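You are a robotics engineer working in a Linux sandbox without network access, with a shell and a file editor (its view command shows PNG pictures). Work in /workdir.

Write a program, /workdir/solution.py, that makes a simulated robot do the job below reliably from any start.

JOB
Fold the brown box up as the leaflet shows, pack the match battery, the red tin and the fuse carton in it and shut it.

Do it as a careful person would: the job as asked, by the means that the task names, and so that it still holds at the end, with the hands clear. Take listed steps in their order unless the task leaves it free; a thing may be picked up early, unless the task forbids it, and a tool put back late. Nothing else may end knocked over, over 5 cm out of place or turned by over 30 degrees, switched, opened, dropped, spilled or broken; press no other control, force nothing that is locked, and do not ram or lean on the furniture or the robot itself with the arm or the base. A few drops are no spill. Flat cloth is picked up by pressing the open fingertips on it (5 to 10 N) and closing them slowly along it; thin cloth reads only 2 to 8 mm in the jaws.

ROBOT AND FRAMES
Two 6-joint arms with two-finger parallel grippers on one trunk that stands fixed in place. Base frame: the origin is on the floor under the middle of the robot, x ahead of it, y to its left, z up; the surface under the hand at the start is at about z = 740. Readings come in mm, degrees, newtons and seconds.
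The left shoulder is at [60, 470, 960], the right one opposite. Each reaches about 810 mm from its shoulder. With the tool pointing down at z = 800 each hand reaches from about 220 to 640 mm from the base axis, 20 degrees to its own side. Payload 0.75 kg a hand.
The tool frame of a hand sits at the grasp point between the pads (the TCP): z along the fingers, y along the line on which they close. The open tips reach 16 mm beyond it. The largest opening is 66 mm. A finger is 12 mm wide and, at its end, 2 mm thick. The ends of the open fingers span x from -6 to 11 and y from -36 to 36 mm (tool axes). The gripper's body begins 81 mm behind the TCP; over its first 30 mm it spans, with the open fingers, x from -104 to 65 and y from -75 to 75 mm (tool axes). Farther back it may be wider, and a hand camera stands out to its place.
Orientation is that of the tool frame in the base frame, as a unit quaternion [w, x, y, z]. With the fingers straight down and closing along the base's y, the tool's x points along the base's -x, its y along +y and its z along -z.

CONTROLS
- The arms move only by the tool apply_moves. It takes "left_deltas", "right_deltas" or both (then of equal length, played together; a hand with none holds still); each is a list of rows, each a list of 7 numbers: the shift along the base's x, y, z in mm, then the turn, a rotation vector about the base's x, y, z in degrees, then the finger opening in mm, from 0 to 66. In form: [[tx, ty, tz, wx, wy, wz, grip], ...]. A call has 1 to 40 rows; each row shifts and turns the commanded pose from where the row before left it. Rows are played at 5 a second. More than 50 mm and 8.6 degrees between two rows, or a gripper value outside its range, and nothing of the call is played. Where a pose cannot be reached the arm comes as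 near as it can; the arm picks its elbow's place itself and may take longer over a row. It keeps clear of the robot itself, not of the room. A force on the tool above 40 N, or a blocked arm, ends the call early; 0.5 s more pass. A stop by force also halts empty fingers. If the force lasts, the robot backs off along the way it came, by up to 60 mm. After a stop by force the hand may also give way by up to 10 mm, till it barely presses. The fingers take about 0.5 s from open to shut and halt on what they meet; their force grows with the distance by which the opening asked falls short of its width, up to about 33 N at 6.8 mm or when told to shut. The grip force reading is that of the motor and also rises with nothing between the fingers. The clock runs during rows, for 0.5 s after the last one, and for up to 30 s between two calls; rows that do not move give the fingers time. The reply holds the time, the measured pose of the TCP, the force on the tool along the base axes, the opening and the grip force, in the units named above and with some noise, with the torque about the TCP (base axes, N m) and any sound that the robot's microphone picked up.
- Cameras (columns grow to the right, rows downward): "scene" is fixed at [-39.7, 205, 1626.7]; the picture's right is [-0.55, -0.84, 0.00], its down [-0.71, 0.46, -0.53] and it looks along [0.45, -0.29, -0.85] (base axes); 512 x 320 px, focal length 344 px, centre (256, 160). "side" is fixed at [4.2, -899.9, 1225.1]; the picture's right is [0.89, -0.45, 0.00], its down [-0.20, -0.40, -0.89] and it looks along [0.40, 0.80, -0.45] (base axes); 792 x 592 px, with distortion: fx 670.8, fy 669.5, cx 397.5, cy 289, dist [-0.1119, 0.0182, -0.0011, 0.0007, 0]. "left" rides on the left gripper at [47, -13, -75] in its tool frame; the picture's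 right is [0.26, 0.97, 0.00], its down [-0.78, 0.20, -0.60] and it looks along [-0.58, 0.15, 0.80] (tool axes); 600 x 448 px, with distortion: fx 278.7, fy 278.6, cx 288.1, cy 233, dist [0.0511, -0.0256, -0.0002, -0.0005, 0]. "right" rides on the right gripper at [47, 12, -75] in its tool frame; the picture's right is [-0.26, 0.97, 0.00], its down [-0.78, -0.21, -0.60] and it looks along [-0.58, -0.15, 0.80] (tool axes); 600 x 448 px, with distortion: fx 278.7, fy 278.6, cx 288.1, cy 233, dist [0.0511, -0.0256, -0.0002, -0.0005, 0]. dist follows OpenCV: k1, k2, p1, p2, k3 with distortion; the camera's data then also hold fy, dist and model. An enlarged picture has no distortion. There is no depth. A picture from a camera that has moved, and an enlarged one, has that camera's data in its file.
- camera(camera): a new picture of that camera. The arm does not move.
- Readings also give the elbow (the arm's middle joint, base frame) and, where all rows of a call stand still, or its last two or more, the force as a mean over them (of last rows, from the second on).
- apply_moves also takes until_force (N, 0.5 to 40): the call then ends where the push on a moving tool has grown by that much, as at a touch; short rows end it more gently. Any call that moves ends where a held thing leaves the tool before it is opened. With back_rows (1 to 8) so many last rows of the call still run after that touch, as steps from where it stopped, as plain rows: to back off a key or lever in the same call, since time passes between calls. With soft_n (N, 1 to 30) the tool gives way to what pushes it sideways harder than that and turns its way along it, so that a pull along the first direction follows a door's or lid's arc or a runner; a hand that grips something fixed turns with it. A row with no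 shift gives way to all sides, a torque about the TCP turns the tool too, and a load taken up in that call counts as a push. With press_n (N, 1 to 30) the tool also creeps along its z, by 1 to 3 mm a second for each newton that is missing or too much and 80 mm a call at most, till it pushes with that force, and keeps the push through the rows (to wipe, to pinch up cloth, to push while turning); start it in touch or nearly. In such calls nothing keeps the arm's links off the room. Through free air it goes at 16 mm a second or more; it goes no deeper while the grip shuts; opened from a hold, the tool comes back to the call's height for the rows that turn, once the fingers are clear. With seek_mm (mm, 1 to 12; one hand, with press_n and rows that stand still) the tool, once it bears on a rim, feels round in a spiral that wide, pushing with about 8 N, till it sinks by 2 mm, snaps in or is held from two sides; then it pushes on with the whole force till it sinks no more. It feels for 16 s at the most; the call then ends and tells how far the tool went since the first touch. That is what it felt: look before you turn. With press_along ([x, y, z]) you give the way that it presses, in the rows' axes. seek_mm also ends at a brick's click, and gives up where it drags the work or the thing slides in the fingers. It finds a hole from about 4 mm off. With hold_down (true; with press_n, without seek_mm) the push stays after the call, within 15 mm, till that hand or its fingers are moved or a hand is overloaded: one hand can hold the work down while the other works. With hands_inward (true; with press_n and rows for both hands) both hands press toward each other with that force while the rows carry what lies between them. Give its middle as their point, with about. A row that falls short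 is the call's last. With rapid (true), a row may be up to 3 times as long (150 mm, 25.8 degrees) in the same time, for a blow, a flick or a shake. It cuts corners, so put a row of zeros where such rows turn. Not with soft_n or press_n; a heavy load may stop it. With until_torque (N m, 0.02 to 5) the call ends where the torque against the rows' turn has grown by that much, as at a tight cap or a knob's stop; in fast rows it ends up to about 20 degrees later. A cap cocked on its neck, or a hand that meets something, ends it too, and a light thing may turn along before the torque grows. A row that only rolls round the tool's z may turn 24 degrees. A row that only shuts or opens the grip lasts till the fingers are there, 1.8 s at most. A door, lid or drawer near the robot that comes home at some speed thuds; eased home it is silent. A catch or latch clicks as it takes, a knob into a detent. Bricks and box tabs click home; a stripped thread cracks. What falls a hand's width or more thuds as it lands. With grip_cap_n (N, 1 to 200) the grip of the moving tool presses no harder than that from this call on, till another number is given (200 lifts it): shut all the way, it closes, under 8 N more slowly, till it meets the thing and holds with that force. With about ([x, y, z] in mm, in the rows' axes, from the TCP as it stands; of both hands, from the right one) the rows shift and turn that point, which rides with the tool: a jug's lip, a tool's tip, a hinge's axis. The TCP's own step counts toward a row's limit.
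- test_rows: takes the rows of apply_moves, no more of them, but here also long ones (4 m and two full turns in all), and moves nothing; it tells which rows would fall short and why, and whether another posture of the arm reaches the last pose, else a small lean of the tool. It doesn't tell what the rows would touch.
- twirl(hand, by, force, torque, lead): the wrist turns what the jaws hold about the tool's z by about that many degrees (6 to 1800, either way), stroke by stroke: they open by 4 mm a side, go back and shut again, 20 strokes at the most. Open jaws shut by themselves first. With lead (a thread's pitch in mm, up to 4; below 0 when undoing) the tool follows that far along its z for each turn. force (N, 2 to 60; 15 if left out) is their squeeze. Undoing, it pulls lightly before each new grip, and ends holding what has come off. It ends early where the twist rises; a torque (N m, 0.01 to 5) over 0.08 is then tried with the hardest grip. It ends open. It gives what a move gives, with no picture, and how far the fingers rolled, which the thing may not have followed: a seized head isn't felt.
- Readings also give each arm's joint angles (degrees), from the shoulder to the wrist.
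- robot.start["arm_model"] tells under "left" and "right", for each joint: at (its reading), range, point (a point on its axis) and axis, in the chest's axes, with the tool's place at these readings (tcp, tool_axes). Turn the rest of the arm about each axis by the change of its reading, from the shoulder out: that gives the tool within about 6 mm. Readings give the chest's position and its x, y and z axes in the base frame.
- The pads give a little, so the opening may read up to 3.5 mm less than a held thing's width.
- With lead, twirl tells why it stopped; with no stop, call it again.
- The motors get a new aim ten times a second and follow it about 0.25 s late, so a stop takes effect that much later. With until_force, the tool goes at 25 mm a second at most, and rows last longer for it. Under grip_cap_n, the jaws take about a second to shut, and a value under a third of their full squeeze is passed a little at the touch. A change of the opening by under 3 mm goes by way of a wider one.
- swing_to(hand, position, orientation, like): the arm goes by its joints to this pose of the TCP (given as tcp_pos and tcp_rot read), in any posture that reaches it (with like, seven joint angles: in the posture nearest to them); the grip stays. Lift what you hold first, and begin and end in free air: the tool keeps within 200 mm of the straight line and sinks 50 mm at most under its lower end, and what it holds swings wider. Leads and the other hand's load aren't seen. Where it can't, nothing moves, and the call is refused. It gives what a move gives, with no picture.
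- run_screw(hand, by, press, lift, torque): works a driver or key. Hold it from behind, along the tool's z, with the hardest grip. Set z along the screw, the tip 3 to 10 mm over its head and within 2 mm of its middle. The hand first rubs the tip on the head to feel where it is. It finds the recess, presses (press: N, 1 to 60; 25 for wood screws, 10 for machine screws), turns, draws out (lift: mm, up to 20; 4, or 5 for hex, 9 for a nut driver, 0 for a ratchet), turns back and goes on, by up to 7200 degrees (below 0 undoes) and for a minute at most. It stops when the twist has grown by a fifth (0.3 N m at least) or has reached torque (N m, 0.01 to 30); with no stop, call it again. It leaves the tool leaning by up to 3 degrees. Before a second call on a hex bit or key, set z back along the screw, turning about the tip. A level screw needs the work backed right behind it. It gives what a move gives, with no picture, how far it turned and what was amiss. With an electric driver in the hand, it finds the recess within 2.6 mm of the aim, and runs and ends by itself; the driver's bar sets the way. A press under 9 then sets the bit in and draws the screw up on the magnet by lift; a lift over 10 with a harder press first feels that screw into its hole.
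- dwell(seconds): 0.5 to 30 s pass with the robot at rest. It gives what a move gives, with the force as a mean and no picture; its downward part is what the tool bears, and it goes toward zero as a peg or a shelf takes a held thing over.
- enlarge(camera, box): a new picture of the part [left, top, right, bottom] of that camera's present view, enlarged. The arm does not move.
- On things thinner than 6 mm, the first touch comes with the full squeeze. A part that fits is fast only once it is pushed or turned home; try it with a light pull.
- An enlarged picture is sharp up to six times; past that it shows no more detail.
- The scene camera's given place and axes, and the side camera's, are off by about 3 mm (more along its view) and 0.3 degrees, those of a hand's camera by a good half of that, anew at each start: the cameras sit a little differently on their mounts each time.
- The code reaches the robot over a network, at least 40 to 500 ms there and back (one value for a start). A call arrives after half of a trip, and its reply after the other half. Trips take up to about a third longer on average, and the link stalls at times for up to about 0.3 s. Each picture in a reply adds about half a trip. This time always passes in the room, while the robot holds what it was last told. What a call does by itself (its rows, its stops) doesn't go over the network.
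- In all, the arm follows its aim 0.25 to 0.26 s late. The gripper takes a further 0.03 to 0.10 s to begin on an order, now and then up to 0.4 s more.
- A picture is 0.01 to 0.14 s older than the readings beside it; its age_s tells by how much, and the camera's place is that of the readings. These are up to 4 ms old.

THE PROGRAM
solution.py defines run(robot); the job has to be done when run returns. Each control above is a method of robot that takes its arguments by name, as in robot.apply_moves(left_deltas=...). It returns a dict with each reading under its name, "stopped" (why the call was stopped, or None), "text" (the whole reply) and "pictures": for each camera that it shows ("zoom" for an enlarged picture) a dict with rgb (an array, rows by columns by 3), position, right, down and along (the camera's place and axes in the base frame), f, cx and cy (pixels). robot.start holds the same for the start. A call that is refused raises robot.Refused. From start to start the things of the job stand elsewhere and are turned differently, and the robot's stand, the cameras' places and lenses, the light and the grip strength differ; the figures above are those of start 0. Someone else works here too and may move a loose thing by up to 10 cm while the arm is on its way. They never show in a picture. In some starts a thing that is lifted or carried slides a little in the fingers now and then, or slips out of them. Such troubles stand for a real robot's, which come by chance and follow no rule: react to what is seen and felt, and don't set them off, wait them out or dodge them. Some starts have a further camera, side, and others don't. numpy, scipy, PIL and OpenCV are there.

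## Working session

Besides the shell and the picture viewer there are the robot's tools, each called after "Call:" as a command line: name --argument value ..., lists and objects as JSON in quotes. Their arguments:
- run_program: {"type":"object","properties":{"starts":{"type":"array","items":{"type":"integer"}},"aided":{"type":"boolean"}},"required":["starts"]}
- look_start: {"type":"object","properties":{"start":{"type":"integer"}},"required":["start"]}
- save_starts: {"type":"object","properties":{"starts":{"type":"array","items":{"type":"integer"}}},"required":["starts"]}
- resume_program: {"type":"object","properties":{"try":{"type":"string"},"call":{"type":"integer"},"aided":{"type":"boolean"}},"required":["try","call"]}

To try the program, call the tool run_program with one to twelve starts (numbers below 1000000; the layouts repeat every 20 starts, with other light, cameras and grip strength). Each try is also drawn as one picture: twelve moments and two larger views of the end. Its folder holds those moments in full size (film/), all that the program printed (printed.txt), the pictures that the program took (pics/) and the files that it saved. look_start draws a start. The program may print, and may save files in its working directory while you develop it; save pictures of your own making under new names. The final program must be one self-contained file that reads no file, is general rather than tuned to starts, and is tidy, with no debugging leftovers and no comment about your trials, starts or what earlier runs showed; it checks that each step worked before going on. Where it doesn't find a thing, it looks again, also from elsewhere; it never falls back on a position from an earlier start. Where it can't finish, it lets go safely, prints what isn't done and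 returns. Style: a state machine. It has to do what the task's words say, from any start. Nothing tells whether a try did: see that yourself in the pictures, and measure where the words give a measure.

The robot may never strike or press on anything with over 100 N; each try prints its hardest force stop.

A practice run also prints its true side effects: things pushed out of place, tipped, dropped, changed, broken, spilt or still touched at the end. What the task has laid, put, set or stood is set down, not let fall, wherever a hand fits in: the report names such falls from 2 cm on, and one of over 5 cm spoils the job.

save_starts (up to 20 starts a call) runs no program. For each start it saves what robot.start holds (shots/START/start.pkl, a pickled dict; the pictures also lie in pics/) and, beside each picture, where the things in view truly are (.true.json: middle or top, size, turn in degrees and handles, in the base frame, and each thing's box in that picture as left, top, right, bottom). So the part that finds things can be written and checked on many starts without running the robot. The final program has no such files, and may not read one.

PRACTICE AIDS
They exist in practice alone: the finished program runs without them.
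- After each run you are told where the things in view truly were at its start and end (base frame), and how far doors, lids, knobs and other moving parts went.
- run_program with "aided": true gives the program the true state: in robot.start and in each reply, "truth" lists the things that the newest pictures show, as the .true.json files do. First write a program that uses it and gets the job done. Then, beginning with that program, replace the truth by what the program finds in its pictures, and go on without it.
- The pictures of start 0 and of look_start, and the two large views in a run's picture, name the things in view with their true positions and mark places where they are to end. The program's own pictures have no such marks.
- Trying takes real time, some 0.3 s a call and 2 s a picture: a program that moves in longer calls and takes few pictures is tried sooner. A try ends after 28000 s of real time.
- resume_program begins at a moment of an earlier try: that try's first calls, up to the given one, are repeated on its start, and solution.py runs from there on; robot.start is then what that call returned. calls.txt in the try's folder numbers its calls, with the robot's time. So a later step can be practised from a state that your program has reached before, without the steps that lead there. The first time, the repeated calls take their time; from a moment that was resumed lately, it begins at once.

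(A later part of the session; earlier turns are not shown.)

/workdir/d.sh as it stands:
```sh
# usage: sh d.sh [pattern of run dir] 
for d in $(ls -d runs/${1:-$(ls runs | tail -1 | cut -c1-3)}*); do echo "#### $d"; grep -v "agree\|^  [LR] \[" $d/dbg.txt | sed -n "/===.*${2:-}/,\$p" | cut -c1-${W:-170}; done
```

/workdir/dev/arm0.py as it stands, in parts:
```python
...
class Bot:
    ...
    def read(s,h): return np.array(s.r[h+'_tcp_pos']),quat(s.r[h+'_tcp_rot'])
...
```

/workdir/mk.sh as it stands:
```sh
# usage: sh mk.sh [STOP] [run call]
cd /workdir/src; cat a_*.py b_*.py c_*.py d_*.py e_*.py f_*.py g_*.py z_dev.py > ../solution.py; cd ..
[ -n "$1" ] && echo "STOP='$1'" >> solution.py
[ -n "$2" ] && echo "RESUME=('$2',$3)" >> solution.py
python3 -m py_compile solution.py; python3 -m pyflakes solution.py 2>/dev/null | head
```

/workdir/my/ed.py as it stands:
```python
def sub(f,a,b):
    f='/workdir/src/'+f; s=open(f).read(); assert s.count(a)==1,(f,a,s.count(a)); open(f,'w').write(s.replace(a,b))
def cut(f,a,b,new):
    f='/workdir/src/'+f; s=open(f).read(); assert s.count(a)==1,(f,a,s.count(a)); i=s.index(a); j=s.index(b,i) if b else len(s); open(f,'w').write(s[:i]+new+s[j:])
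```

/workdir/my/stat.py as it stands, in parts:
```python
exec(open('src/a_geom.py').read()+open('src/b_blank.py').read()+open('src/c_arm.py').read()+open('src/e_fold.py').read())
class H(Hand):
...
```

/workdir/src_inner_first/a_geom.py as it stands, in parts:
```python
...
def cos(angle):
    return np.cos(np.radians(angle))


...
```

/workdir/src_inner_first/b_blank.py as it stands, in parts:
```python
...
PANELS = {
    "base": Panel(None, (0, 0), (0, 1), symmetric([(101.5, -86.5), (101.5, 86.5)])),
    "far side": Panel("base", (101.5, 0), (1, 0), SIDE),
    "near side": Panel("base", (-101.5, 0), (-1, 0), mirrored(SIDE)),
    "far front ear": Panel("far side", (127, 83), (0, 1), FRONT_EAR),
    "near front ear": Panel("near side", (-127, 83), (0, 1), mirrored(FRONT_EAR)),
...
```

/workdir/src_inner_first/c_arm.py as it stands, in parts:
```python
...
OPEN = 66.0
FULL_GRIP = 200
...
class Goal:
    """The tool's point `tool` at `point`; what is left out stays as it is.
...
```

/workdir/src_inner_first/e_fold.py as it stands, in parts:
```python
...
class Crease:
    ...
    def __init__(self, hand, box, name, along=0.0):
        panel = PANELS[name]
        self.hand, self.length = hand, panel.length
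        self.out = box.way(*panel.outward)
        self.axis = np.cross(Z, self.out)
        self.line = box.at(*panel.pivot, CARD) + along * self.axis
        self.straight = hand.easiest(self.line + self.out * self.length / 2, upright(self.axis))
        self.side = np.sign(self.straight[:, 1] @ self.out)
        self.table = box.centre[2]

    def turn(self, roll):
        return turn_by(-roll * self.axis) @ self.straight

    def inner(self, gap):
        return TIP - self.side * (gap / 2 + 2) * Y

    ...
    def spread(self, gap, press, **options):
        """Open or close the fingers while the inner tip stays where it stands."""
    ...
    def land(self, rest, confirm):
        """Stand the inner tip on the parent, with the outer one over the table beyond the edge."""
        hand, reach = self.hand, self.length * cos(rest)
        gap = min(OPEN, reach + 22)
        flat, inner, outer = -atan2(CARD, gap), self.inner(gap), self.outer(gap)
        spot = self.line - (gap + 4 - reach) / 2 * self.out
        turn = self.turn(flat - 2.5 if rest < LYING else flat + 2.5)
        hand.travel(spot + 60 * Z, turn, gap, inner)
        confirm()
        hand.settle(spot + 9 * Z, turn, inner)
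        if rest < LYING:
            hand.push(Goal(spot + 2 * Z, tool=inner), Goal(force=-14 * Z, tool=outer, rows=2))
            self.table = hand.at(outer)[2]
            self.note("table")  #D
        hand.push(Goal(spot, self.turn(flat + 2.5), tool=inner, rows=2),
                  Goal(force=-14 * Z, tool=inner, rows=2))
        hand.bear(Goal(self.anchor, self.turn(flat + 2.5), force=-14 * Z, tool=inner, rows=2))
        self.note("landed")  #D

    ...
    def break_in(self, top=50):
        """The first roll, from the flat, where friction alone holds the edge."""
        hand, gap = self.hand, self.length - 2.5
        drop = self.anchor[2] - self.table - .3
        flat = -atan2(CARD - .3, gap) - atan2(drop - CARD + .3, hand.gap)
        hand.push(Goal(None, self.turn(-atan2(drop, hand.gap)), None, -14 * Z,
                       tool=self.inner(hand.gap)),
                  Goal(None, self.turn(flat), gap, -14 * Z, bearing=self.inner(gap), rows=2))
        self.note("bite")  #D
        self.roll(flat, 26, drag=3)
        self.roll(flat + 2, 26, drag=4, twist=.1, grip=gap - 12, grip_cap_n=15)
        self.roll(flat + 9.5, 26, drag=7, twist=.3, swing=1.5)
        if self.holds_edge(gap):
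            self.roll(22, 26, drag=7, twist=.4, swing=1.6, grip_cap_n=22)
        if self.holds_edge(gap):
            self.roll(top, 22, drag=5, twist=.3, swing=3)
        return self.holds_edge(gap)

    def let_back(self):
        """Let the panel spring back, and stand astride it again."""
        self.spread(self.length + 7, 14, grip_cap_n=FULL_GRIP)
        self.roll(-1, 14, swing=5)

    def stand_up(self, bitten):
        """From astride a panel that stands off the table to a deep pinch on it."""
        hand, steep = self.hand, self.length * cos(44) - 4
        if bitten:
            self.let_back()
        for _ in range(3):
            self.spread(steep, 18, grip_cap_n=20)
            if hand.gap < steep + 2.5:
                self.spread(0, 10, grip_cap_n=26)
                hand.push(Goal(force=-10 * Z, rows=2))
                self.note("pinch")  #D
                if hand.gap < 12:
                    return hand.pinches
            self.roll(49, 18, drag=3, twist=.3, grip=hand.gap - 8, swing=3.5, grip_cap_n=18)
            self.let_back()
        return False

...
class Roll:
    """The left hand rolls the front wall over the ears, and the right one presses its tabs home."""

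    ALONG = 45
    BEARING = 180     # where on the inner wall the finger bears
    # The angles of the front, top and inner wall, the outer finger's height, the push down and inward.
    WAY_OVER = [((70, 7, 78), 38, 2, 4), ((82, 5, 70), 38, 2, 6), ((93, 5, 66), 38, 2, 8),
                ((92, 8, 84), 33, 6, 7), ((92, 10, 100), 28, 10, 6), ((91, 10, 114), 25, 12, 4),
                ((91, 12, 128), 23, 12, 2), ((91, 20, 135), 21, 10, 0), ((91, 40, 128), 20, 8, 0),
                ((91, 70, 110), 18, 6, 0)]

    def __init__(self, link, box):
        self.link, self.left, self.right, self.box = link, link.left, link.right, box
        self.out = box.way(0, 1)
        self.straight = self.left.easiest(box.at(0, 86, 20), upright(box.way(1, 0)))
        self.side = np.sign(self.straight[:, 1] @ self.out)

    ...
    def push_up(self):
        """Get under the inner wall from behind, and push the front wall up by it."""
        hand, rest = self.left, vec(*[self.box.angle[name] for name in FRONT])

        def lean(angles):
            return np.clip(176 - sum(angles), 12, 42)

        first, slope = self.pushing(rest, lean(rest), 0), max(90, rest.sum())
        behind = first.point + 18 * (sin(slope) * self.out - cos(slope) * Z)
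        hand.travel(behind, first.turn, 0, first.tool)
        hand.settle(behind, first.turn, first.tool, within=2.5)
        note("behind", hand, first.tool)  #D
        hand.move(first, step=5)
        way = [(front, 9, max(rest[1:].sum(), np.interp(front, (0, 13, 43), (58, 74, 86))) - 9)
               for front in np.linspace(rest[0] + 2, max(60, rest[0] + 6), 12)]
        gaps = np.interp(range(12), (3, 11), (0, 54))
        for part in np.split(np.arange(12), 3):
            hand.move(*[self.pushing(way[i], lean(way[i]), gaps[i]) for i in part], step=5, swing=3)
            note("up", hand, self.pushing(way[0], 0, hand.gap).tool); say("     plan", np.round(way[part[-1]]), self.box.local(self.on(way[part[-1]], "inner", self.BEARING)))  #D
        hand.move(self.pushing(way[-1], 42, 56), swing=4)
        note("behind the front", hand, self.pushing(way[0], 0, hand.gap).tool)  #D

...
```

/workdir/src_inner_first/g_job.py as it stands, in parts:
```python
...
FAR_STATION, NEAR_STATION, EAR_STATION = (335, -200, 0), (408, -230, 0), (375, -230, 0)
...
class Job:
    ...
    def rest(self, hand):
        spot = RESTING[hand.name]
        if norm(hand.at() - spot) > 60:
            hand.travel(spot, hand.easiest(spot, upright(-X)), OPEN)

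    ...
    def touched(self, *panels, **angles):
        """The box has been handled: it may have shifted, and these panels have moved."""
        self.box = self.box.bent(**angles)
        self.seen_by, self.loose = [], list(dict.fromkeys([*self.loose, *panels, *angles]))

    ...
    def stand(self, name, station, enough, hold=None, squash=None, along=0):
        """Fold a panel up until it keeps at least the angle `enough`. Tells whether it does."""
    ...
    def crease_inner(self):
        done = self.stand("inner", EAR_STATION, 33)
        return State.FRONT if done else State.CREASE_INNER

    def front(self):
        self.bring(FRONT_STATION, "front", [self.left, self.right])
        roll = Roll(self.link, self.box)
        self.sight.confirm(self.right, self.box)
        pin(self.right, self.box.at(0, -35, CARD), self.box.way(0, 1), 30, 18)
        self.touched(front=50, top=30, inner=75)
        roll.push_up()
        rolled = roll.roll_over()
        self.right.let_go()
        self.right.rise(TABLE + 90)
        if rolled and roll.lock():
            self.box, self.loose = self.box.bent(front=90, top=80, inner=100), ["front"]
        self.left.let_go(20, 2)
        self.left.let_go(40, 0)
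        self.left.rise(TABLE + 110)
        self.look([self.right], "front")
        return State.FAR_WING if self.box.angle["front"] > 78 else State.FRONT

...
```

```bash
cd /workdir && python3 - <<'E'
exec(open('/workdir/my/ed.py').read())
sub('e_fold.py','''        self.hand, self.length = hand, panel.length
''','''        self.hand, self.length = hand, panel.length + PANELS["inner"].length * (name == "top")
''')
cut('e_fold.py','    BEARING = 180','    def __init__(self, link, box):','''    BEARING = 183     # where on the inner wall the finger bears
    # The angles of the front, top and inner wall, the outer finger's height, the push down and inward.
    WAY_OVER = [((70, 70, 8), 38, 2, 2), ((82, 62, 8), 38, 2, 3), ((92, 58, 8), 38, 2, 3),
                ((92, 78, 9), 36, 5, 3), ((91, 92, 14), 32, 8, 3), ((91, 95, 30), 28, 9, 2),
                ((91, 95, 45), 24, 8, 1), ((91, 92, 60), 21, 6, 0), ((91, 85, 78), 19, 4, 0),
                ((91, 75, 102), 17, 2, 0)]

''')
sub('e_fold.py','''way = [(front, 9, max(rest[1:].sum(), np.interp(front, (0, 13, 43), (58, 74, 86))) - 9)''','''way = [(front, max(rest[1:].sum(), np.interp(front, (0, 13, 43), (58, 74, 86))) - 9, 9)''')
sub('g_job.py','done = self.stand("inner", EAR_STATION, 33)','done = self.stand("top", EAR_STATION, 33)')
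sub('g_job.py','self.touched(front=50, top=30, inner=75)','self.touched(front=50, top=55, inner=40)')
E
sh mk.sh FAR_WING 069_start9 222
```

```text
(no output)
```

Call:
resume_program --try "069_start9" --call 222 --aided true

```text
start 9: the program ran to its end; ended at 466 s after 26 calls; force stops 0; side effects: none; picture: runs/073_start9/film.png
truly, at the start (base frame, mm): brown box middle [422.0, -148.0, 741.0], turned 149.0 degrees; match battery middle [602.0, 150.0, 749.0], turned 8.0 degrees; brown box inside top [421.0, -149.0, 743.0], turned 149.0 degrees; red tin middle [600.0, 40.0, 751.0], turned 56.0 degrees; fuse carton middle [468.0, 115.0, 750.0], turned -58.0 degrees; brown box right back ear middle [256.0, -179.0, 741.0], turned to 0.0 degrees (shut 90.0, open 0.0); brown box back wall middle [364.0, -244.0, 741.0], turned to -0.0 degrees (shut 90.0, open 0.0); brown box right side middle [313.0, -83.0, 741.0], turned to 0.0 degrees (shut 90.0, open 0.0); brown box right lid wing middle [208.0, -279.0, 741.0], turned to 0.0 degrees (shut 90.0, open 0.0); brown box right front ear middle [371.0, 14.0, 741.0], turned to -0.0 degrees (shut 90.0, open 0.0); brown box lid middle [309.0, -336.0, 741.0], turned to 0.0 degrees (shut 90.0, open 0.0); brown box left back ear middle [474.0, -309.0, 741.0], turned to 0.0 degrees (shut 90.0, open 0.0); brown box front wall middle [480.0, -52.0, 741.0], turned to -0.0 degrees (shut 90.0, open 0.0); brown box left side middle [531.0, -213.0, 741.0], turned to 0.0 degrees (shut 90.0, open 0.0); brown box left lid wing middle [408.0, -399.0, 741.0], turned to 0.0 degrees (shut 90.0, open 0.0); brown box wall top middle [495.0, -27.0, 741.0], turned to -0.0 degrees (shut 90.0, open 0.0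)
truly, at the end (base frame, mm): brown box middle [377.0, -230.0, 742.0], turned 180.0 degrees; match battery middle [602.0, 150.0, 749.0], turned 8.0 degrees; brown box inside top [377.0, -231.0, 743.0], turned 180.0 degrees; red tin middle [600.0, 40.0, 751.0], turned 56.0 degrees; fuse carton middle [379.0, 272.0, 750.0], turned -1.0 degrees; brown box right front ear middle [302.0, -142.0, 771.0], turned to 83.4 degrees (shut 90.0, open 0.0); brown box inner wall middle [379.0, -61.0, 747.0], turned to 10.8 degrees (shut 90.0, open 0.0); brown box left front ear middle [455.0, -144.0, 772.0], turned to 83.9 degrees (shut 90.0, open 0.0); brown box wall top middle [378.0, -89.0, 742.0], turned to 0.6 degrees (shut 90.0, open 0.0); brown box front wall middle [378.0, -117.0, 742.0], turned to -0.1 degrees (shut 90.0, open 0.0); brown box right side middle [272.0, -229.0, 767.0], turned to 82.6 degrees (shut 90.0, open 0.0); brown box left side middle [483.0, -231.0, 767.0], turned to 79.6 degrees (shut 90.0, open 0.0); brown box right back ear middle [300.0, -315.0, 770.0], turned to 83.7 degrees (shut 90.0, open 0.0); brown box left back ear middle [455.0, -316.0, 772.0], turned to 84.6 degrees (shut 90.0, open 0.0); brown box back wall middle [376.0, -342.0, 741.0], turned to 0.0 degrees (shut 90.0, open 0.0)
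truly, parts that move: brown box right back ear turns from 90 (shut) to 0 (open) degrees: 0 at the start, -20.5 to 161.5 on the way, 83.7 at the end; brown box back wall turns from 90 (shut) to 0 (open) degrees: -0 at the start, -1.6 to 0.8 on the way, 0 at the end; brown box right side turns from 90 (shut) to 0 (open) degrees: 0 at the start, 0 to 146.4 on the way, 82.6 at the end; brown box right lid wing turns from 90 (shut) to 0 (open) degrees: 0 at the start, 0 to 0.1 on the way, 0.1 at the end; brown box right front ear turns from 90 (shut) to 0 (open) degrees: -0 at the start, -20.4 to 160.4 on the way, 83.4 at the end; brown box lid turns from 90 (shut) to 0 (open) degrees: 0 at the start, -0.5 to 0.3 on the way, 0 at the end; brown box left back ear turns from 90 (shut) to 0 (open) degrees: 0 at the start, -4.5 to 163 on the way, 84.6 at the end; brown box front wall turns from 90 (shut) to 0 (open) degrees: -0 at the start, -3.9 to 1.2 on the way, -0.1 at the end
```

```bash
cd /workdir; W=200 sh d.sh 073
```

```text
#### runs/073_start9
===== 0 418.7 CREASE_INNER
5 430.6 LOOK 1 fs:80 ns:83 ffe:87 nfe:87 fbe:88 nbe:88 | 373.0 -234.2 -1.2   TRUE nfe:84 ns:83 ffe:84 nbe:84 fs:80 fbe:85 | 377 -229 -1
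12 442.3   table in [-4.9  3.7] out [62.6 -1.8] phi -5 F [-2.  1. 10.] g 65.7 0.1  | 377 -229 -1
14 444.7   landed in [-4.8  0.4] out [63.2  0.4] phi 0 F [ 0.  0. 10.] g 66.0 1.0  | 377 -229 -1
15 445.9   bite in [-0.   0.7] out [58.3 -1. ] phi -2 F [-4.  3. 10.] g 56.3 6.5  | 378 -228 -1
16 446.8   roll in [0.1 0.5] out [58.2 -1.7] phi -2 F [-0.  2. 23.] g 56.2 7.4  | 378 -228 -1
17 447.8   roll in [0.2 0.1] out [58.2 -0.6] phi -1 F [11. -6. 27.] g 56.0 12.7 top:2 | 378 -228 -1
18 449.6   roll in [ 0.  -0.1] out [56.9  6.9] phi 7 F [ 6.  1. 28.] g 55.3 15.6 inner:5 top:5 | 378 -228 -1
19 452.3   roll in [ 2.5 -0.4] out [53.3 20. ] phi 22 F [ 8. -2. 24.] g 52.8 16.6 inner:15 top:11 | 378 -228 -1
   >> 20 stopped in row 9 (right hand): the held thing left the tool; the commanded pose is now the measured one
20 454.5   roll in [3. 0.] out [39.5 32.1] phi 41 F [-3.  2.  5.] g 46.6 0.0 inner:11 top:1 | 378 -229 -1
22 457.3   left in [ 4.2 55.9] out [41.5 88. ] phi 41 F [ 2. -0. -5.] g 47.2 0.1  | 377 -230 0
26 465.5 LOOK 2 fs:80 ns:83 ffe:86 nfe:87 fbe:87 nbe:87 top:9 | 373.0 -234.8 -0.9   TRUE inner:11 nfe:83 ns:83 ffe:84 nbe:84 fs:80 fbe:85 | 377 -230 0
===== 26 465.5 CREASE_INNER
```

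```bash
cd /workdir && python3 - <<'E'
exec(open('/workdir/my/ed.py').read())
sub('e_fold.py','''        self.hand, self.length = hand, panel.length + PANELS["inner"].length * (name == "top")
''','''        self.hand, self.length = hand, panel.length + PANELS["inner"].length * (name == "top")
        self.setback = 6 * (name == "top")
''')
sub('e_fold.py','''        spot = self.line - (gap + 4 - reach) / 2 * self.out
''','''        spot = self.line - max(self.setback + 1, (gap + 4 - reach) / 2) * self.out
''')
sub('e_fold.py','''        hand, gap = self.hand, self.length - 2.5
''','''        hand, gap = self.hand, self.length - 2.5 + self.setback
''')
sub('e_fold.py','''                  Goal(None, self.turn(flat), gap, -14 * Z, bearing=self.inner(gap), rows=2))
''','''                  Goal(self.anchor, self.turn(flat), gap, -14 * Z, tool=self.inner(gap), rows=2) if self.setback else
                  Goal(None, self.turn(flat), gap, -14 * Z, bearing=self.inner(gap), rows=2))
''')
sub('e_fold.py','self.spread(self.length + 7, 14, grip_cap_n=FULL_GRIP)','self.spread(min(OPEN, self.length + 7 + self.setback), 14, grip_cap_n=FULL_GRIP)')
sub('e_fold.py','hand, steep = self.hand, self.length * cos(44) - 4','hand, steep = self.hand, self.length * cos(44) - 4 + self.setback')
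E
sh mk.sh FAR_WING 069_start9 222
```

```text
(no output)
```

Call:
resume_program --try "069_start9" --call 222 --aided true

```text
start 9: the program ran to its end; ended at 464 s after 25 calls; force stops 0; side effects: none; picture: runs/074_start9/film.png
truly, at the start (base frame, mm): brown box middle [422.0, -148.0, 741.0], turned 149.0 degrees; match battery middle [602.0, 150.0, 749.0], turned 8.0 degrees; brown box inside top [421.0, -149.0, 743.0], turned 149.0 degrees; red tin middle [600.0, 40.0, 751.0], turned 56.0 degrees; fuse carton middle [468.0, 115.0, 750.0], turned -58.0 degrees; brown box right back ear middle [256.0, -179.0, 741.0], turned to 0.0 degrees (shut 90.0, open 0.0); brown box back wall middle [364.0, -244.0, 741.0], turned to -0.0 degrees (shut 90.0, open 0.0); brown box right side middle [313.0, -83.0, 741.0], turned to 0.0 degrees (shut 90.0, open 0.0); brown box right lid wing middle [208.0, -279.0, 741.0], turned to 0.0 degrees (shut 90.0, open 0.0); brown box right front ear middle [371.0, 14.0, 741.0], turned to -0.0 degrees (shut 90.0, open 0.0); brown box lid middle [309.0, -336.0, 741.0], turned to 0.0 degrees (shut 90.0, open 0.0); brown box left back ear middle [474.0, -309.0, 741.0], turned to 0.0 degrees (shut 90.0, open 0.0); brown box front wall middle [480.0, -52.0, 741.0], turned to -0.0 degrees (shut 90.0, open 0.0); brown box left side middle [531.0, -213.0, 741.0], turned to 0.0 degrees (shut 90.0, open 0.0); brown box left lid wing middle [408.0, -399.0, 741.0], turned to 0.0 degrees (shut 90.0, open 0.0); brown box wall top middle [495.0, -27.0, 741.0], turned to -0.0 degrees (shut 90.0, open 0.0)
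truly, at the end (base frame, mm): brown box middle [378.0, -228.0, 742.0], turned 179.0 degrees; match battery middle [602.0, 150.0, 749.0], turned 8.0 degrees; brown box inside top [378.0, -230.0, 743.0], turned 179.0 degrees; red tin middle [600.0, 40.0, 751.0], turned 56.0 degrees; fuse carton middle [379.0, 272.0, 750.0], turned -1.0 degrees; brown box right front ear middle [303.0, -140.0, 771.0], turned to 83.4 degrees (shut 90.0, open 0.0); brown box left front ear middle [456.0, -143.0, 772.0], turned to 83.9 degrees (shut 90.0, open 0.0); brown box wall top middle [380.0, -87.0, 742.0], turned to 0.4 degrees (shut 90.0, open 0.0); brown box inner wall middle [380.0, -59.0, 742.0], turned to -0.2 degrees (shut 90.0, open 0.0); brown box front wall middle [379.0, -116.0, 742.0], turned to -0.1 degrees (shut 90.0, open 0.0); brown box right side middle [273.0, -227.0, 767.0], turned to 82.6 degrees (shut 90.0, open 0.0); brown box left side middle [484.0, -230.0, 767.0], turned to 79.6 degrees (shut 90.0, open 0.0); brown box right back ear middle [300.0, -313.0, 770.0], turned to 83.5 degrees (shut 90.0, open 0.0); brown box left back ear middle [455.0, -315.0, 772.0], turned to 84.5 degrees (shut 90.0, open 0.0); brown box back wall middle [376.0, -340.0, 742.0], turned to 0.0 degrees (shut 90.0, open 0.0); brown box lid middle [375.0, -447.0, 741.0], turned to 0.0 degrees (shut 90.0, open 0.0)
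truly, parts that move: brown box right back ear turns from 90 (shut) to 0 (open) degrees: 0 at the start, 0 to 83.9 on the way, 83.5 at the end; brown box back wall turns from 90 (shut) to 0 (open) degrees: -0 at the start, -0 to 0.1 on the way, 0 at the end; brown box right side turns from 90 (shut) to 0 (open) degrees: 0 at the start, 0 to 82.7 on the way, 82.6 at the end; brown box right lid wing turns from 90 (shut) to 0 (open) degrees: 0 at the start, 0 to 0.1 on the way, 0.1 at the end; brown box right front ear turns from 90 (shut) to 0 (open) degrees: -0 at the start, -0 to 83.6 on the way, 83.4 at the end; brown box lid turns from 90 (shut) to 0 (open) degrees: 0 at the start, 0 to 0.1 on the way, 0 at the end; brown box left back ear turns from 90 (shut) to 0 (open) degrees: 0 at the start, 0 to 84.8 on the way, 84.5 at the end; brown box front wall turns from 90 (shut) to 0 (open) degrees: -0 at the start, -1.1 to -0 on the way, -0.1 at the end
```

```bash
cd /workdir; W=200 sh d.sh
```

```text
#### runs/074_start9
===== 0 418.7 CREASE_INNER
5 430.6 LOOK 1 fs:80 ns:83 ffe:87 nfe:87 fbe:88 nbe:88 | 373.0 -234.2 -1.2   TRUE nfe:84 ns:83 ffe:84 nbe:84 fs:80 fbe:85 | 377 -229 -1
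12 442.4   table in [-7.3  4.6] out [59.9 -2.3] phi -6 F [-6.  5.  8.] g 65.6 0.0  | 377 -229 -1
14 444.9   landed in [-5.1  0.6] out [62.7  0.9] phi 0 F [-2.  1.  8.] g 65.8 0.4  | 378 -228 -1
15 446.1   bite in [-2.6  0.7] out [59.9 -0.9] phi -1 F [ 3. -2.  8.] g 60.6 2.4  | 378 -227 -1
16 446.9   roll in [-3.1  0.4] out [59.4 -2.2] phi -2 F [-0.  1. 20.] g 60.6 3.1  | 378 -227 -1
17 448.2   roll in [-3.2  0.3] out [59.1 -0.8] phi -1 F [10. -5. 26.] g 60.3 16.4  | 378 -227 -1
18 450.0   roll in [-3.2 -0. ] out [58.7  7.1] phi 7 F [ 4.  2. 26.] g 60.3 15.5 inner:5 top:6 | 378 -227 -1
19 452.6   roll in [ 4.1 -0.2] out [48.3 17.9] phi 22 F [11. -3. 20.] g 45.7 0.0 inner:-0 top:0 | 378 -229 -1
21 455.8   left in [ 4.8 60.6] out [48.9 78.8] phi 22 F [ 1.  1. -5.] g 45.7 0.0  | 378 -228 -1
25 464.1 LOOK 2 fs:80 ns:83 ffe:87 nfe:86 fbe:87 nbe:87 top:-0 | 373.3 -233.0 -1.2   TRUE nfe:83 ns:83 ffe:84 nbe:84 fs:80 fbe:84 | 378 -228 -1
===== 25 464.1 CREASE_INNER
```

```bash
cd /workdir && W=200 sh d.sh 070 | tail -42; W=200 sh d.sh 071 | tail -32; grep -n "WAY_OVER = " -A5 runs/070_start9/solution.py; grep -n BEARING runs/07[01]_start9/solution.py | head
```

```text
4 491.1   pinched in [-3.6 17.4] out [ 0.4 17.4] phi 0 F [3. 3. 2.] g 2.0 32.7 inner:42 nfe:83 ffe:84 ns:90 fs:79 nbe:83 fbe:84 | 378 -237 0
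5 494.9 R hauled [-84.6   2.4  21.4] F [ -3. -10.   7.] g 5.0 33.0 ns:92 | 388 -2 -8 load [ 0.6  0.5 -0.1  1.9 -0.4 -1.3]
6 495.9 R hauled [-94.1   0.4  20.8] F [6. 5. 4.] g 6.0 32.9  | 380 1 -5 load [ 1.4  0.7  0.8  1.8  1.  -0.6]
8 498.6   left in [-28.1  68. ] out [16.4 79. ] phi 14 F [-0. -1. -4.] g 43.9 0.0 ns:83 | 380 1 -5
19 528.5 LOOK 1 fs:80 ns:83 ffe:86 nfe:86 fbe:85 nbe:88 inner:43 | 378.0 -3.8 -5.7   TRUE inner:41 nfe:83 ffe:84 ns:83 fs:79 nbe:83 fbe:84 | 380 1 -5
26 546.7 R pressed [ -1.6 -39.    6. ] F [ 3.  3. 10.] g 17.5 0.0  | 380 1 -5 load [ 0.3  1.1  0.9 -1.2  0.3 -0.6]
28 550.0 L behind [ 44.9 187.3  24.1] F [-1. -0. -4.] g 0.0 25.2  | 380 1 -5 load [-0.1 -0.3 -0.2  0.4  0.1 -0.3]
29 551.4 L touch [ 50.9 175.6  27.3] F [-3.  3.  1.] g 0.0 25.9 inner:46 top:2 | 380 1 -5 load [ 0.2 -0.1 -0.2  0.6 -0.2  0. ]
30 554.4 L up [ 47.  142.5  60.8] F [ 0.  2. -5.] g 5.7 0.1 inner:71 top:8 front:13 | 380 1 -5 load [ 0.7 -0.4 -0.3  1.1  0.2 -0.4]
     plan [25.  7. 59.] [ 45.  139.1  62.6]
31 556.9 L up [46.3 98.7 78.9] F [-5.  6.  3.] g 29.0 0.2 inner:79 top:10 front:43 | 380 1 -5 load [ 0.7  0.1 -0.3  0.8 -0.4 -0.4]
     plan [54.  7. 69.] [45.  98.5 76.9]
32 559.7 L up [45.7 58.7 70.6] F [-7.  6.  3.] g 47.8 0.1 inner:88 nfe:85 front:68 | 380 1 -5 load [ 0.2  0.1 -0.3  0.1 -0.6 -0.2]
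     plan [82.  7. 76.] [45.  59.7 69.4]
33 562.4 L roll [46.5 56.8 66.7] F [-6.  6. 22.] g 42.4 0.0 inner:82 nfe:94 ffe:93 front:91 ns:81 | 380 0 -5 load [ 0.3  1.9  0.7 -0.3 -0.5 -1.1]
   >> 34 stopped in row 8 (left hand): the force on the tool passed its limit at 40 N (the readings are from after the stop); the commanded pose is now the measured one
34 564.6 L roll [46.9 62.4 64.1] F [-1.  0.  5.] g 25.4 1.4 inner:72 nfe:106 ffe:103 front:93 | 380 0 -6 load [-0.2  0.5  0.3 -0.1 -0.   0.1]
   >> 35 stopped in row 7 (left hand): the force on the tool passed its limit at 40 N (the readings are from after the stop); the commanded pose is now the measured one
35 566.5 L roll [49.3 64.5 63. ] F [1. 0. 6.] g 10.1 1.7 inner:75 nfe:109 ffe:106 | 382 -3 -6 load [0.3 0.6 0.4 0.4 0.1 0.3]
36 567.7 L rolled [49.7 62.9 64.9] F [-1. -1.  2.] g 0.0 22.2 nfe:89 top:8 ffe:89 front:89 | 382 -3 -6 load [-0.3  0.1  0.  -0.5 -0.1 -0.1]
46 586.3 LOOK 2 fs:80 ns:81 ffe:85 nfe:84 fbe:86 nbe:88 front:49 top:-1 inner:52 | 376.8 -56.8 -10.5   TRUE inner:48 nfe:84 top:2 ffe:84 front:51 ns:81 fs:79 nbe:83 fbe:84 | 379 -51 -10
===== 46 586.3 FRONT
50 594.8   pinched in [-2.5 16.6] out [ 1.3 16.6] phi -0 F [2. 6. 4.] g 1.8 32.4 nfe:86 ns:89 | 380 -51 -10
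51 596.7 R hauled [-88.6   0.6  25.8] F [-3. -9.  7.] g 4.2 32.9 nfe:89 ns:92 | 384 0 -9 tilt 2 load [ 0.2  0.4 -0.1  1.8 -0.5 -2. ]
52 597.5 R hauled [-94.7  -1.6  20.6] F [2. 1. 7.] g 5.9 33.0  | 379 4 -6 load [ 0.7  0.8  0.5  1.5  0.3 -1.7]
54 600.2   left in [-8.6 59.5] out [35.7 71.8] phi 15 F [-1. -1. -4.] g 44.2 0.0 nfe:84 ns:83 | 379 4 -6
65 630.3 LOOK 3 fs:80 ns:83 ffe:85 nfe:84 fbe:85 nbe:87 front:51 top:-2 inner:51 | 377.4 -1.5 -6.0   TRUE inner:48 nfe:84 top:2 ffe:84 front:50 ns:83 fs:79 nbe:83 fbe:84 | 379 4 -6
71 648.5 R pressed [  2.2 -35.7   5.8] F [-3. -3. 15.] g 18.0 0.3  | 379 4 -6 load [-0.   1.2  0.5 -0.9 -0.  -0.8]
73 651.9 L behind [ 44.6 135.   84.7] F [-1.  0. -3.] g 0.1 25.7  | 379 4 -6 load [-0.  -0.2 -0.2  0.4  0.1 -0.4]
74 653.4 L touch [ 45.  118.7  83.7] F [-5.  3.  2.] g 0.1 25.3  | 379 4 -6 load [-0.2 -0.  -0.3  0.8 -0.4  0.3]
75 656.0 L up [47.1 88.1 78.9] F [-5.  4.  4.] g 6.3 0.7 inner:66 top:5 front:66 | 379 4 -6 load [-0.   0.2 -0.2  0.2 -0.4 -0.2]
     plan [62.  7. 71.] [45.  86.3 76.9]
76 658.2 L up [46.7 72.1 75.3] F [-5.  4.  3.] g 30.4 0.9 inner:74 nfe:86 front:74 | 379 4 -6 load [ 0.2  0.1 -0.2  0.1 -0.3 -0.4]
     plan [72.  7. 74.] [45.  72.5 74.4]
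77 660.3 L up [46.  60.3 68.5] F [-5.  5.  2.] g 47.7 0.3 inner:80 top:8 ffe:87 front:81 | 379 4 -6 load [ 0.4  0.  -0.3  0.2 -0.4 -0.3]
     plan [82.  7. 76.] [45.  59.7 69.4]
78 663.4 L roll [45.2 70.1 48.4] F [-5.  7. 12.] g 42.7 0.0 inner:94 nfe:92 top:10 ffe:91 front:91 | 379 4 -6 load [ 0.7  0.9  0.1  0.  -0.5 -0.1]
79 665.8 L roll [45.8 71.7 43.6] F [-5.  5. 29.] g 32.4 21.5 inner:109 nfe:91 fs:82 | 379 4 -6 load [ 0.2  2.5  1.1 -0.  -0.6 -1.1]
80 668.3 L roll [46.3 74.4 41.3] F [-11.   9.  25.] g 26.8 27.8 inner:117 top:14 fs:84 | 379 4 -6 load [ 0.   1.9  0.4 -0.2 -1.1 -1.1]
81 669.5 L rolled [46.5 75.6 40.7] F [-11.  10.  25.] g 24.4 27.3 inner:120 | 379 4 -6 load [ 0.1  2.   0.5  0.  -1.1 -1.2]
91 690.1 LOOK 4 fs:81 ns:83 ffe:85 nfe:84 fbe:85 nbe:87 front:46 top:33 inner:81 | 376.5 -0.7 -6.9   TRUE inner:74 nfe:84 top:10 ffe:84 front:51 ns:83 fs:80 nbe:83 fbe:84 | 378 5 -6
===== 91 690.1 FRONT
5 494.7 R hauled [-94.3   0.8  19.8] F [ -2. -11.   7.] g 1.8 33.4  | 378 3 -5
6 495.5 R hauled [-100.1    1.    19.7] F [4. 8. 1.] g 1.8 32.9  | 373 4 -5
8 498.2   left in [-17.8  78.4] out [28.4 78. ] phi -1 F [-0. -1. -4.] g 44.3 0.1 ns:83 | 371 5 -5
19 528.1 LOOK 1 fs:81 ns:83 ffe:87 nfe:85 fbe:85 nbe:87 inner:44 | 368.9 -0.5 -5.5   TRUE inner:41 nfe:83 ffe:84 ns:83 fs:80 nbe:83 fbe:84 | 371 5 -5
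24 544.8 R pressed [ -0.5 -36.1   5.8] F [ 5.  7. 12.] g 17.8 0.1  | 371 5 -5
26 548.2 L behind [ 45.4 188.7  24.2] F [ 0.  1. -4.] g 0.0 25.7  | 371 4 -5
28 552.6 L up [ 46.7 142.1  54.8] F [ 0.  2. -6.] g 0.0 25.8 inner:72 top:9 front:13 | 371 4 -5
     plan [20.  9. 68.] [ 45.  137.7  57.8]
29 555.0 L up [ 46.4 103.3  74.3] F [-5.  5.  4.] g 26.8 0.1 inner:79 front:42 | 371 4 -5
     plan [44.  9. 77.] [ 45.  105.4  70.5]
30 557.9 L up [45.3 75.2 67.7] F [-5.  6.  2.] g 54.1 0.0 inner:95 front:56 | 371 3 -5
     plan [68.  9. 86.] [45.  73.6 67.4]
31 559.8 L behind the front [43.6 69.6 66.6] F [2. 2. 5.] g 53.7 0.2 inner:99 ffe:85 | 370 3 -5
32 561.0 L roll [45.3 65.8 62.3] F [-2.  4.  7.] g 44.1 3.3 nfe:86 ffe:99 front:67 | 370 3 -5
     plan ((78, 10, 90), 32, 4) [45.  61.8 61. ] 43
33 562.7 L roll [45.2 54.4 56.1] F [-4.  5. 12.] g 44.4 11.9 nfe:102 ffe:116 front:79 ns:84 fs:86 | 370 3 -5
     plan ((88, 10, 97), 28, 8) [45.  52.5 51.5] 43
34 563.9 L roll [45.  51.2 51.9] F [-7.  5. 17.] g 42.3 16.5 inner:104 nfe:108 top:5 ffe:124 front:84 ns:88 fs:91 | 370 3 -5
     plan ((91, 10, 105), 26, 10) [45.  51.6 45. ] 40
35 565.2 L roll [44.7 51.7 51.3] F [-8.  7. 20.] g 40.4 26.0 inner:108 top:2 | 370 3 -5
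     plan ((91, 10, 114), 25, 12) [45.  54.3 40.1] 36
36 566.9 L roll [44.8 51.7 50.9] F [-10.   8.  24.] g 39.7 29.2  | 370 3 -5
     plan ((91, 12, 128), 23, 12) [45.  60.5 32.5] 28
37 568.2 L roll [44.9 51.5 50.4] F [-9.  9. 28.] g 38.8 28.1 ffe:122 | 370 3 -5
     plan ((91, 20, 135), 21, 10) [45.  67.3 27. ] 21
38 570.0 L roll [44.7 51.  50.2] F [-10.   9.  26.] g 38.0 32.7 inner:112 nfe:89 top:-2 front:86 ns:84 | 371 3 -5
     plan ((91, 40, 128), 20, 8) [45.  72.8 23. ] 15
39 571.2 L roll [44.7 50.3 49.8] F [-13.  11.  29.] g 38.7 33.3  | 371 3 -5
     plan ((91, 70, 110), 18, 6) [45.  78.2 19.1] 9
40 572.4 L rolled [44.7 68.6 49.4] F [-6.  3. 27.] g 38.7 33.2 inner:111 front:88 | 371 3 -5
50 595.6 LOOK 2 fs:81 ns:83 ffe:86 nfe:84 fbe:85 nbe:86 front:51 top:-1 inner:69 | 366.7 -31.2 -8.4   TRUE inner:66 nfe:84 ffe:84 front:52 ns:83 fs:80 nbe:83 fbe:84 | 369 -26 -8
===== 50 595.6 FRONT
1112:    WAY_OVER = [((85, 8, 80), 42, 3, 181), ((90, 8, 84), 42, 3, 183), ((91, 8, 100), 38, 6), ((91, 8, 115), 32, 8),
1113-                ((91, 10, 128), 25, 8), ((91, 15, 135), 20, 8), ((91, 30, 130), 17, 6),
1114-                ((91, 50, 120), 14, 3), ((91, 70, 110), 12, 0)]
1115-
1116-    def __init__(self, link, box):
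1117-        self.link, self.left, self.right, self.box = link, link.left, link.right, box
runs/071_start9/solution.py:1111:    BEARING = 180     # where on the inner wall the finger bears
runs/071_start9/solution.py:1127:        return Goal(self.on(angles, "inner", self.BEARING), leaning(self.straight, -self.out, lean), gap,
runs/071_start9/solution.py:1131:        span = self.on(angles, "front", 86.5 + height) - self.on(angles, "inner", self.BEARING)
runs/071_start9/solution.py:1152:            note("up", hand, self.pushing(way[0], 0, hand.gap).tool); say("     plan", np.round(way[part[-1]]), self.box.local(self.on(way[part[-1]], "inner", self.BEARING)))  #D
```

```bash
cd /workdir && cp src_inner_first/*.py src/ && python3 - <<'E'
exec(open('/workdir/my/ed.py').read())
cut('e_fold.py','    BEARING = 180','    def __init__(self, link, box):','''    BEARING = 186     # where on the inner wall the finger bears
    # The angles of the front, top and inner wall, the outer finger's height, the push down and inward.
    WAY_OVER = [((70, 7, 76), 38, 2, 2), ((82, 5, 70), 38, 2, 3), ((91, 5, 66), 38, 2, 3),
                ((91, 8, 84), 33, 6, 3), ((91, 10, 98), 25, 9, 2), ((91, 11, 110), 16, 12, 2),
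                ((91, 13, 118), 15, 13, 2), ((91, 22, 122), 15, 12, 2), ((91, 34, 124), 15, 10, 2),
                ((91, 47, 123), 15, 8, 1), ((91, 58, 122), 15, 6, 0)]

''')
E
sh mk.sh FAR_WING 069_start9 256
```

```text
(no output)
```

Call:
resume_program --try "069_start9" --call 256 --aided true

```text
start 9: the program ran to its end; ended at 594 s after 55 calls; force stops 0; side effects: none; picture: runs/075_start9/film.png
truly, at the start (base frame, mm): brown box middle [422.0, -148.0, 741.0], turned 149.0 degrees; match battery middle [602.0, 150.0, 749.0], turned 8.0 degrees; brown box inside top [421.0, -149.0, 743.0], turned 149.0 degrees; red tin middle [600.0, 40.0, 751.0], turned 56.0 degrees; fuse carton middle [468.0, 115.0, 750.0], turned -58.0 degrees; brown box right back ear middle [256.0, -179.0, 741.0], turned to 0.0 degrees (shut 90.0, open 0.0); brown box back wall middle [364.0, -244.0, 741.0], turned to -0.0 degrees (shut 90.0, open 0.0); brown box right side middle [313.0, -83.0, 741.0], turned to 0.0 degrees (shut 90.0, open 0.0); brown box right lid wing middle [208.0, -279.0, 741.0], turned to 0.0 degrees (shut 90.0, open 0.0); brown box right front ear middle [371.0, 14.0, 741.0], turned to -0.0 degrees (shut 90.0, open 0.0); brown box lid middle [309.0, -336.0, 741.0], turned to 0.0 degrees (shut 90.0, open 0.0); brown box left back ear middle [474.0, -309.0, 741.0], turned to 0.0 degrees (shut 90.0, open 0.0); brown box front wall middle [480.0, -52.0, 741.0], turned to -0.0 degrees (shut 90.0, open 0.0); brown box left side middle [531.0, -213.0, 741.0], turned to 0.0 degrees (shut 90.0, open 0.0); brown box left lid wing middle [408.0, -399.0, 741.0], turned to 0.0 degrees (shut 90.0, open 0.0); brown box wall top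 middle [495.0, -27.0, 741.0], turned to -0.0 degrees (shut 90.0, open 0.0)
truly, at the end (base frame, mm): brown box middle [380.0, -7.0, 742.0], turned 171.0 degrees; match battery middle [602.0, 150.0, 749.0], turned 8.0 degrees; brown box inside top [380.0, -9.0, 743.0], turned 171.0 degrees; red tin middle [600.0, 40.0, 751.0], turned 56.0 degrees; fuse carton middle [379.0, 272.0, 750.0], turned -1.0 degrees; brown box right front ear middle [320.0, 90.0, 771.0], turned to 83.6 degrees (shut 90.0, open 0.0); brown box right side middle [277.0, 10.0, 767.0], turned to 82.7 degrees (shut 90.0, open 0.0); brown box inner wall middle [402.0, 125.0, 779.0], turned to 87.6 degrees (shut 90.0, open 0.0); brown box right back ear middle [291.0, -80.0, 770.0], turned to 83.3 degrees (shut 90.0, open 0.0); brown box left front ear middle [471.0, 65.0, 772.0], turned to 84.1 degrees (shut 90.0, open 0.0); brown box front wall middle [399.0, 103.0, 747.0], turned to 12.3 degrees (shut 90.0, open 0.0); brown box left side middle [485.0, -25.0, 767.0], turned to 80.0 degrees (shut 90.0, open 0.0); brown box wall top middle [403.0, 130.0, 754.0], turned to 9.3 degrees (shut 90.0, open 0.0); brown box left back ear middle [443.0, -105.0, 772.0], turned to 84.2 degrees (shut 90.0, open 0.0); brown box back wall middle [362.0, -118.0, 742.0], turned to -0.0 degrees (shut 90.0, open 0.0); brown box lid middle [345.0, -224.0, 741.0], turned to 0.0 degrees (shut 90.0, open 0.0)
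truly, parts that move: brown box right back ear turns from 90 (shut) to 0 (open) degrees: 0 at the start, 0 to 83.4 on the way, 83.3 at the end; brown box back wall turns from 90 (shut) to 0 (open) degrees: -0 at the start, -0 to 0.2 on the way, -0 at the end; brown box right side turns from 90 (shut) to 0 (open) degrees: 0 at the start, 0 to 89.4 on the way, 82.7 at the end; brown box right lid wing turns from 90 (shut) to 0 (open) degrees: 0 at the start, 0 to 0.1 on the way, 0.1 at the end; brown box right front ear turns from 90 (shut) to 0 (open) degrees: -0 at the start, -0 to 83.6 on the way, 83.6 at the end; brown box lid turns from 90 (shut) to 0 (open) degrees: 0 at the start, -0.2 to 0 on the way, 0 at the end; brown box left back ear turns from 90 (shut) to 0 (open) degrees: 0 at the start, 0 to 84.3 on the way, 84.2 at the end; brown box front wall turns from 90 (shut) to 0 (open) degrees: -0 at the start, -0 to 54.4 on the way, 12.3 at the end
```

```bash
cd /workdir; W=200 sh d.sh
```

```text
#### runs/075_start9
===== 0 483.5 FRONT
4 490.7   pinched in [-3.4 16.3] out [ 0.4 16.3] phi 0 F [1. 2. 2.] g 1.8 33.1 inner:42 nfe:83 ffe:84 ns:89 fs:79 nbe:83 fbe:84 | 378 -238 -1
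5 494.6 R hauled [-96.2   2.   19.5] F [-2. -9.  3.] g 1.8 33.4  | 376 3 -5
6 495.4 R hauled [-99.8   1.2  19.4] F [ 4. 11.  1.] g 1.8 32.9  | 373 6 -3
8 498.0   left in [-18.8  79.2] out [27.4 78.6] phi -1 F [-1. -0. -4.] g 44.3 0.0 ns:83 | 373 6 -3
19 528.2 LOOK 1 fs:81 ns:83 ffe:86 nfe:86 fbe:85 nbe:87 inner:44 | 370.8 1.1 -3.7   TRUE inner:41 nfe:83 ffe:84 ns:83 fs:79 nbe:83 fbe:84 | 373 6 -3
26 546.6 R pressed [ -0.9 -38.7   5.7] F [4. 6. 9.] g 17.5 0.1  | 373 6 -3
28 549.7 L behind [ 44.4 193.2  27.7] F [-0. -1. -5.] g 0.0 24.7  | 373 6 -3
30 554.2 L up [ 46.9 147.3  57. ] F [-0.  3. -5.] g 0.0 24.1 inner:68 top:8 front:11 | 373 6 -3
     plan [18.  9. 67.] [ 45.  140.   61.8]
31 556.6 L up [ 47.  110.1  75.1] F [-5.  5.  4.] g 26.5 0.1 inner:81 top:10 front:32 | 373 5 -3
     plan [39.  9. 75.] [ 45.  109.2  74.3]
32 558.6 L up [45.7 79.7 79.9] F [-4.  6.  2.] g 53.9 0.2 front:54 | 372 5 -3
     plan [60.  9. 77.] [45.  80.8 76.6]
33 559.8 L behind the front [48.6 90.5 77.9] F [-1.  7.  8.] g 56.3 2.0 inner:60 top:4 front:31 | 374 3 -4
34 561.0 L roll [62.4 85.3 81.2] F [-5. 19. 15.] g 51.3 0.3 inner:93 top:12 | 379 -5 -8
     plan ((70, 7, 76), 38, 2, 2) [45.  69.1 76.4] 51
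35 562.4 L roll [67.8 78.8 75.7] F [-3. 21. 11.] g 53.1 1.5 inner:99 front:30 | 380 -7 -9
     plan ((82, 5, 70), 38, 2, 3) [45.  56.3 76.5] 53
36 563.8 L roll [69.8 71.  72.5] F [-5. 20. 12.] g 54.5 3.3 inner:107 | 381 -8 -9
     plan ((91, 5, 66), 38, 2, 3) [45.  45.8 73.6] 54
37 565.0 L roll [69.8 68.8 58.8] F [-3. 19. 11.] g 51.7 4.5 inner:111 front:27 | 381 -8 -9
     plan ((91, 8, 84), 33, 6, 3) [45.  42.9 58.6] 51
38 566.2 L roll [67.6 71.1 49.4] F [-7. 24. 20.] g 49.9 7.1 inner:123 front:20 fs:83 | 381 -8 -9
     plan ((91, 10, 98), 25, 9, 2) [45.  44.5 47.1] 48
39 567.6 L roll [44.5 47.6 34.2] F [5. 2. 8.] g 44.9 0.2 inner:155 top:16 front:1 fs:80 | 381 -9 -10
     plan ((91, 11, 110), 16, 12, 2) [45.  48.1 38.5] 45
40 568.8 L roll [34.5 45.6 25. ] F [-2.  4.  7.] g 38.7 0.0 top:24 front:3 | 381 -9 -10
     plan ((91, 13, 118), 15, 13, 2) [45.  52.  32.5] 39
41 570.0 L roll [31.5 48.6 18.6] F [-2.  6.  5.] g 31.4 0.0  | 381 -8 -10
     plan ((91, 22, 122), 15, 12, 2) [45.  57.8 25.6] 31
42 571.3 L roll [26.6 49.8 13.1] F [-4.  4.  3.] g 22.2 0.0 inner:150 top:15 front:7 | 381 -8 -9
     plan ((91, 34, 124), 15, 10, 2) [45.  65.3 19.8] 23
43 572.5 L roll [26.3 58.   8.2] F [-7.  7.  2.] g 14.9 0.0 inner:95 top:9 front:12 | 381 -8 -9
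     plan ((91, 47, 123), 15, 8, 1) [45.  72.5 16.3] 15
44 573.7 L roll [29.7 66.3  7.9] F [-7. 10.  2.] g 8.5 0.1 inner:88 | 381 -8 -9
     plan ((91, 58, 122), 15, 6, 0) [45.  78.9 14.4] 9
45 574.9 L rolled [32.  70.3 11.3] F [-2.  2. -0.] g 0.2 22.9  | 381 -8 -9
55 594.0 LOOK 2 fs:81 ns:83 ffe:86 nfe:86 fbe:83 nbe:86 front:14 top:16 inner:80 | 378.0 -11.4 -9.9   TRUE inner:88 nfe:84 top:9 ffe:84 front:12 ns:83 fs:80 nbe:83 fbe:84 | 380 -7 -9
===== 55 594.0 FRONT
```

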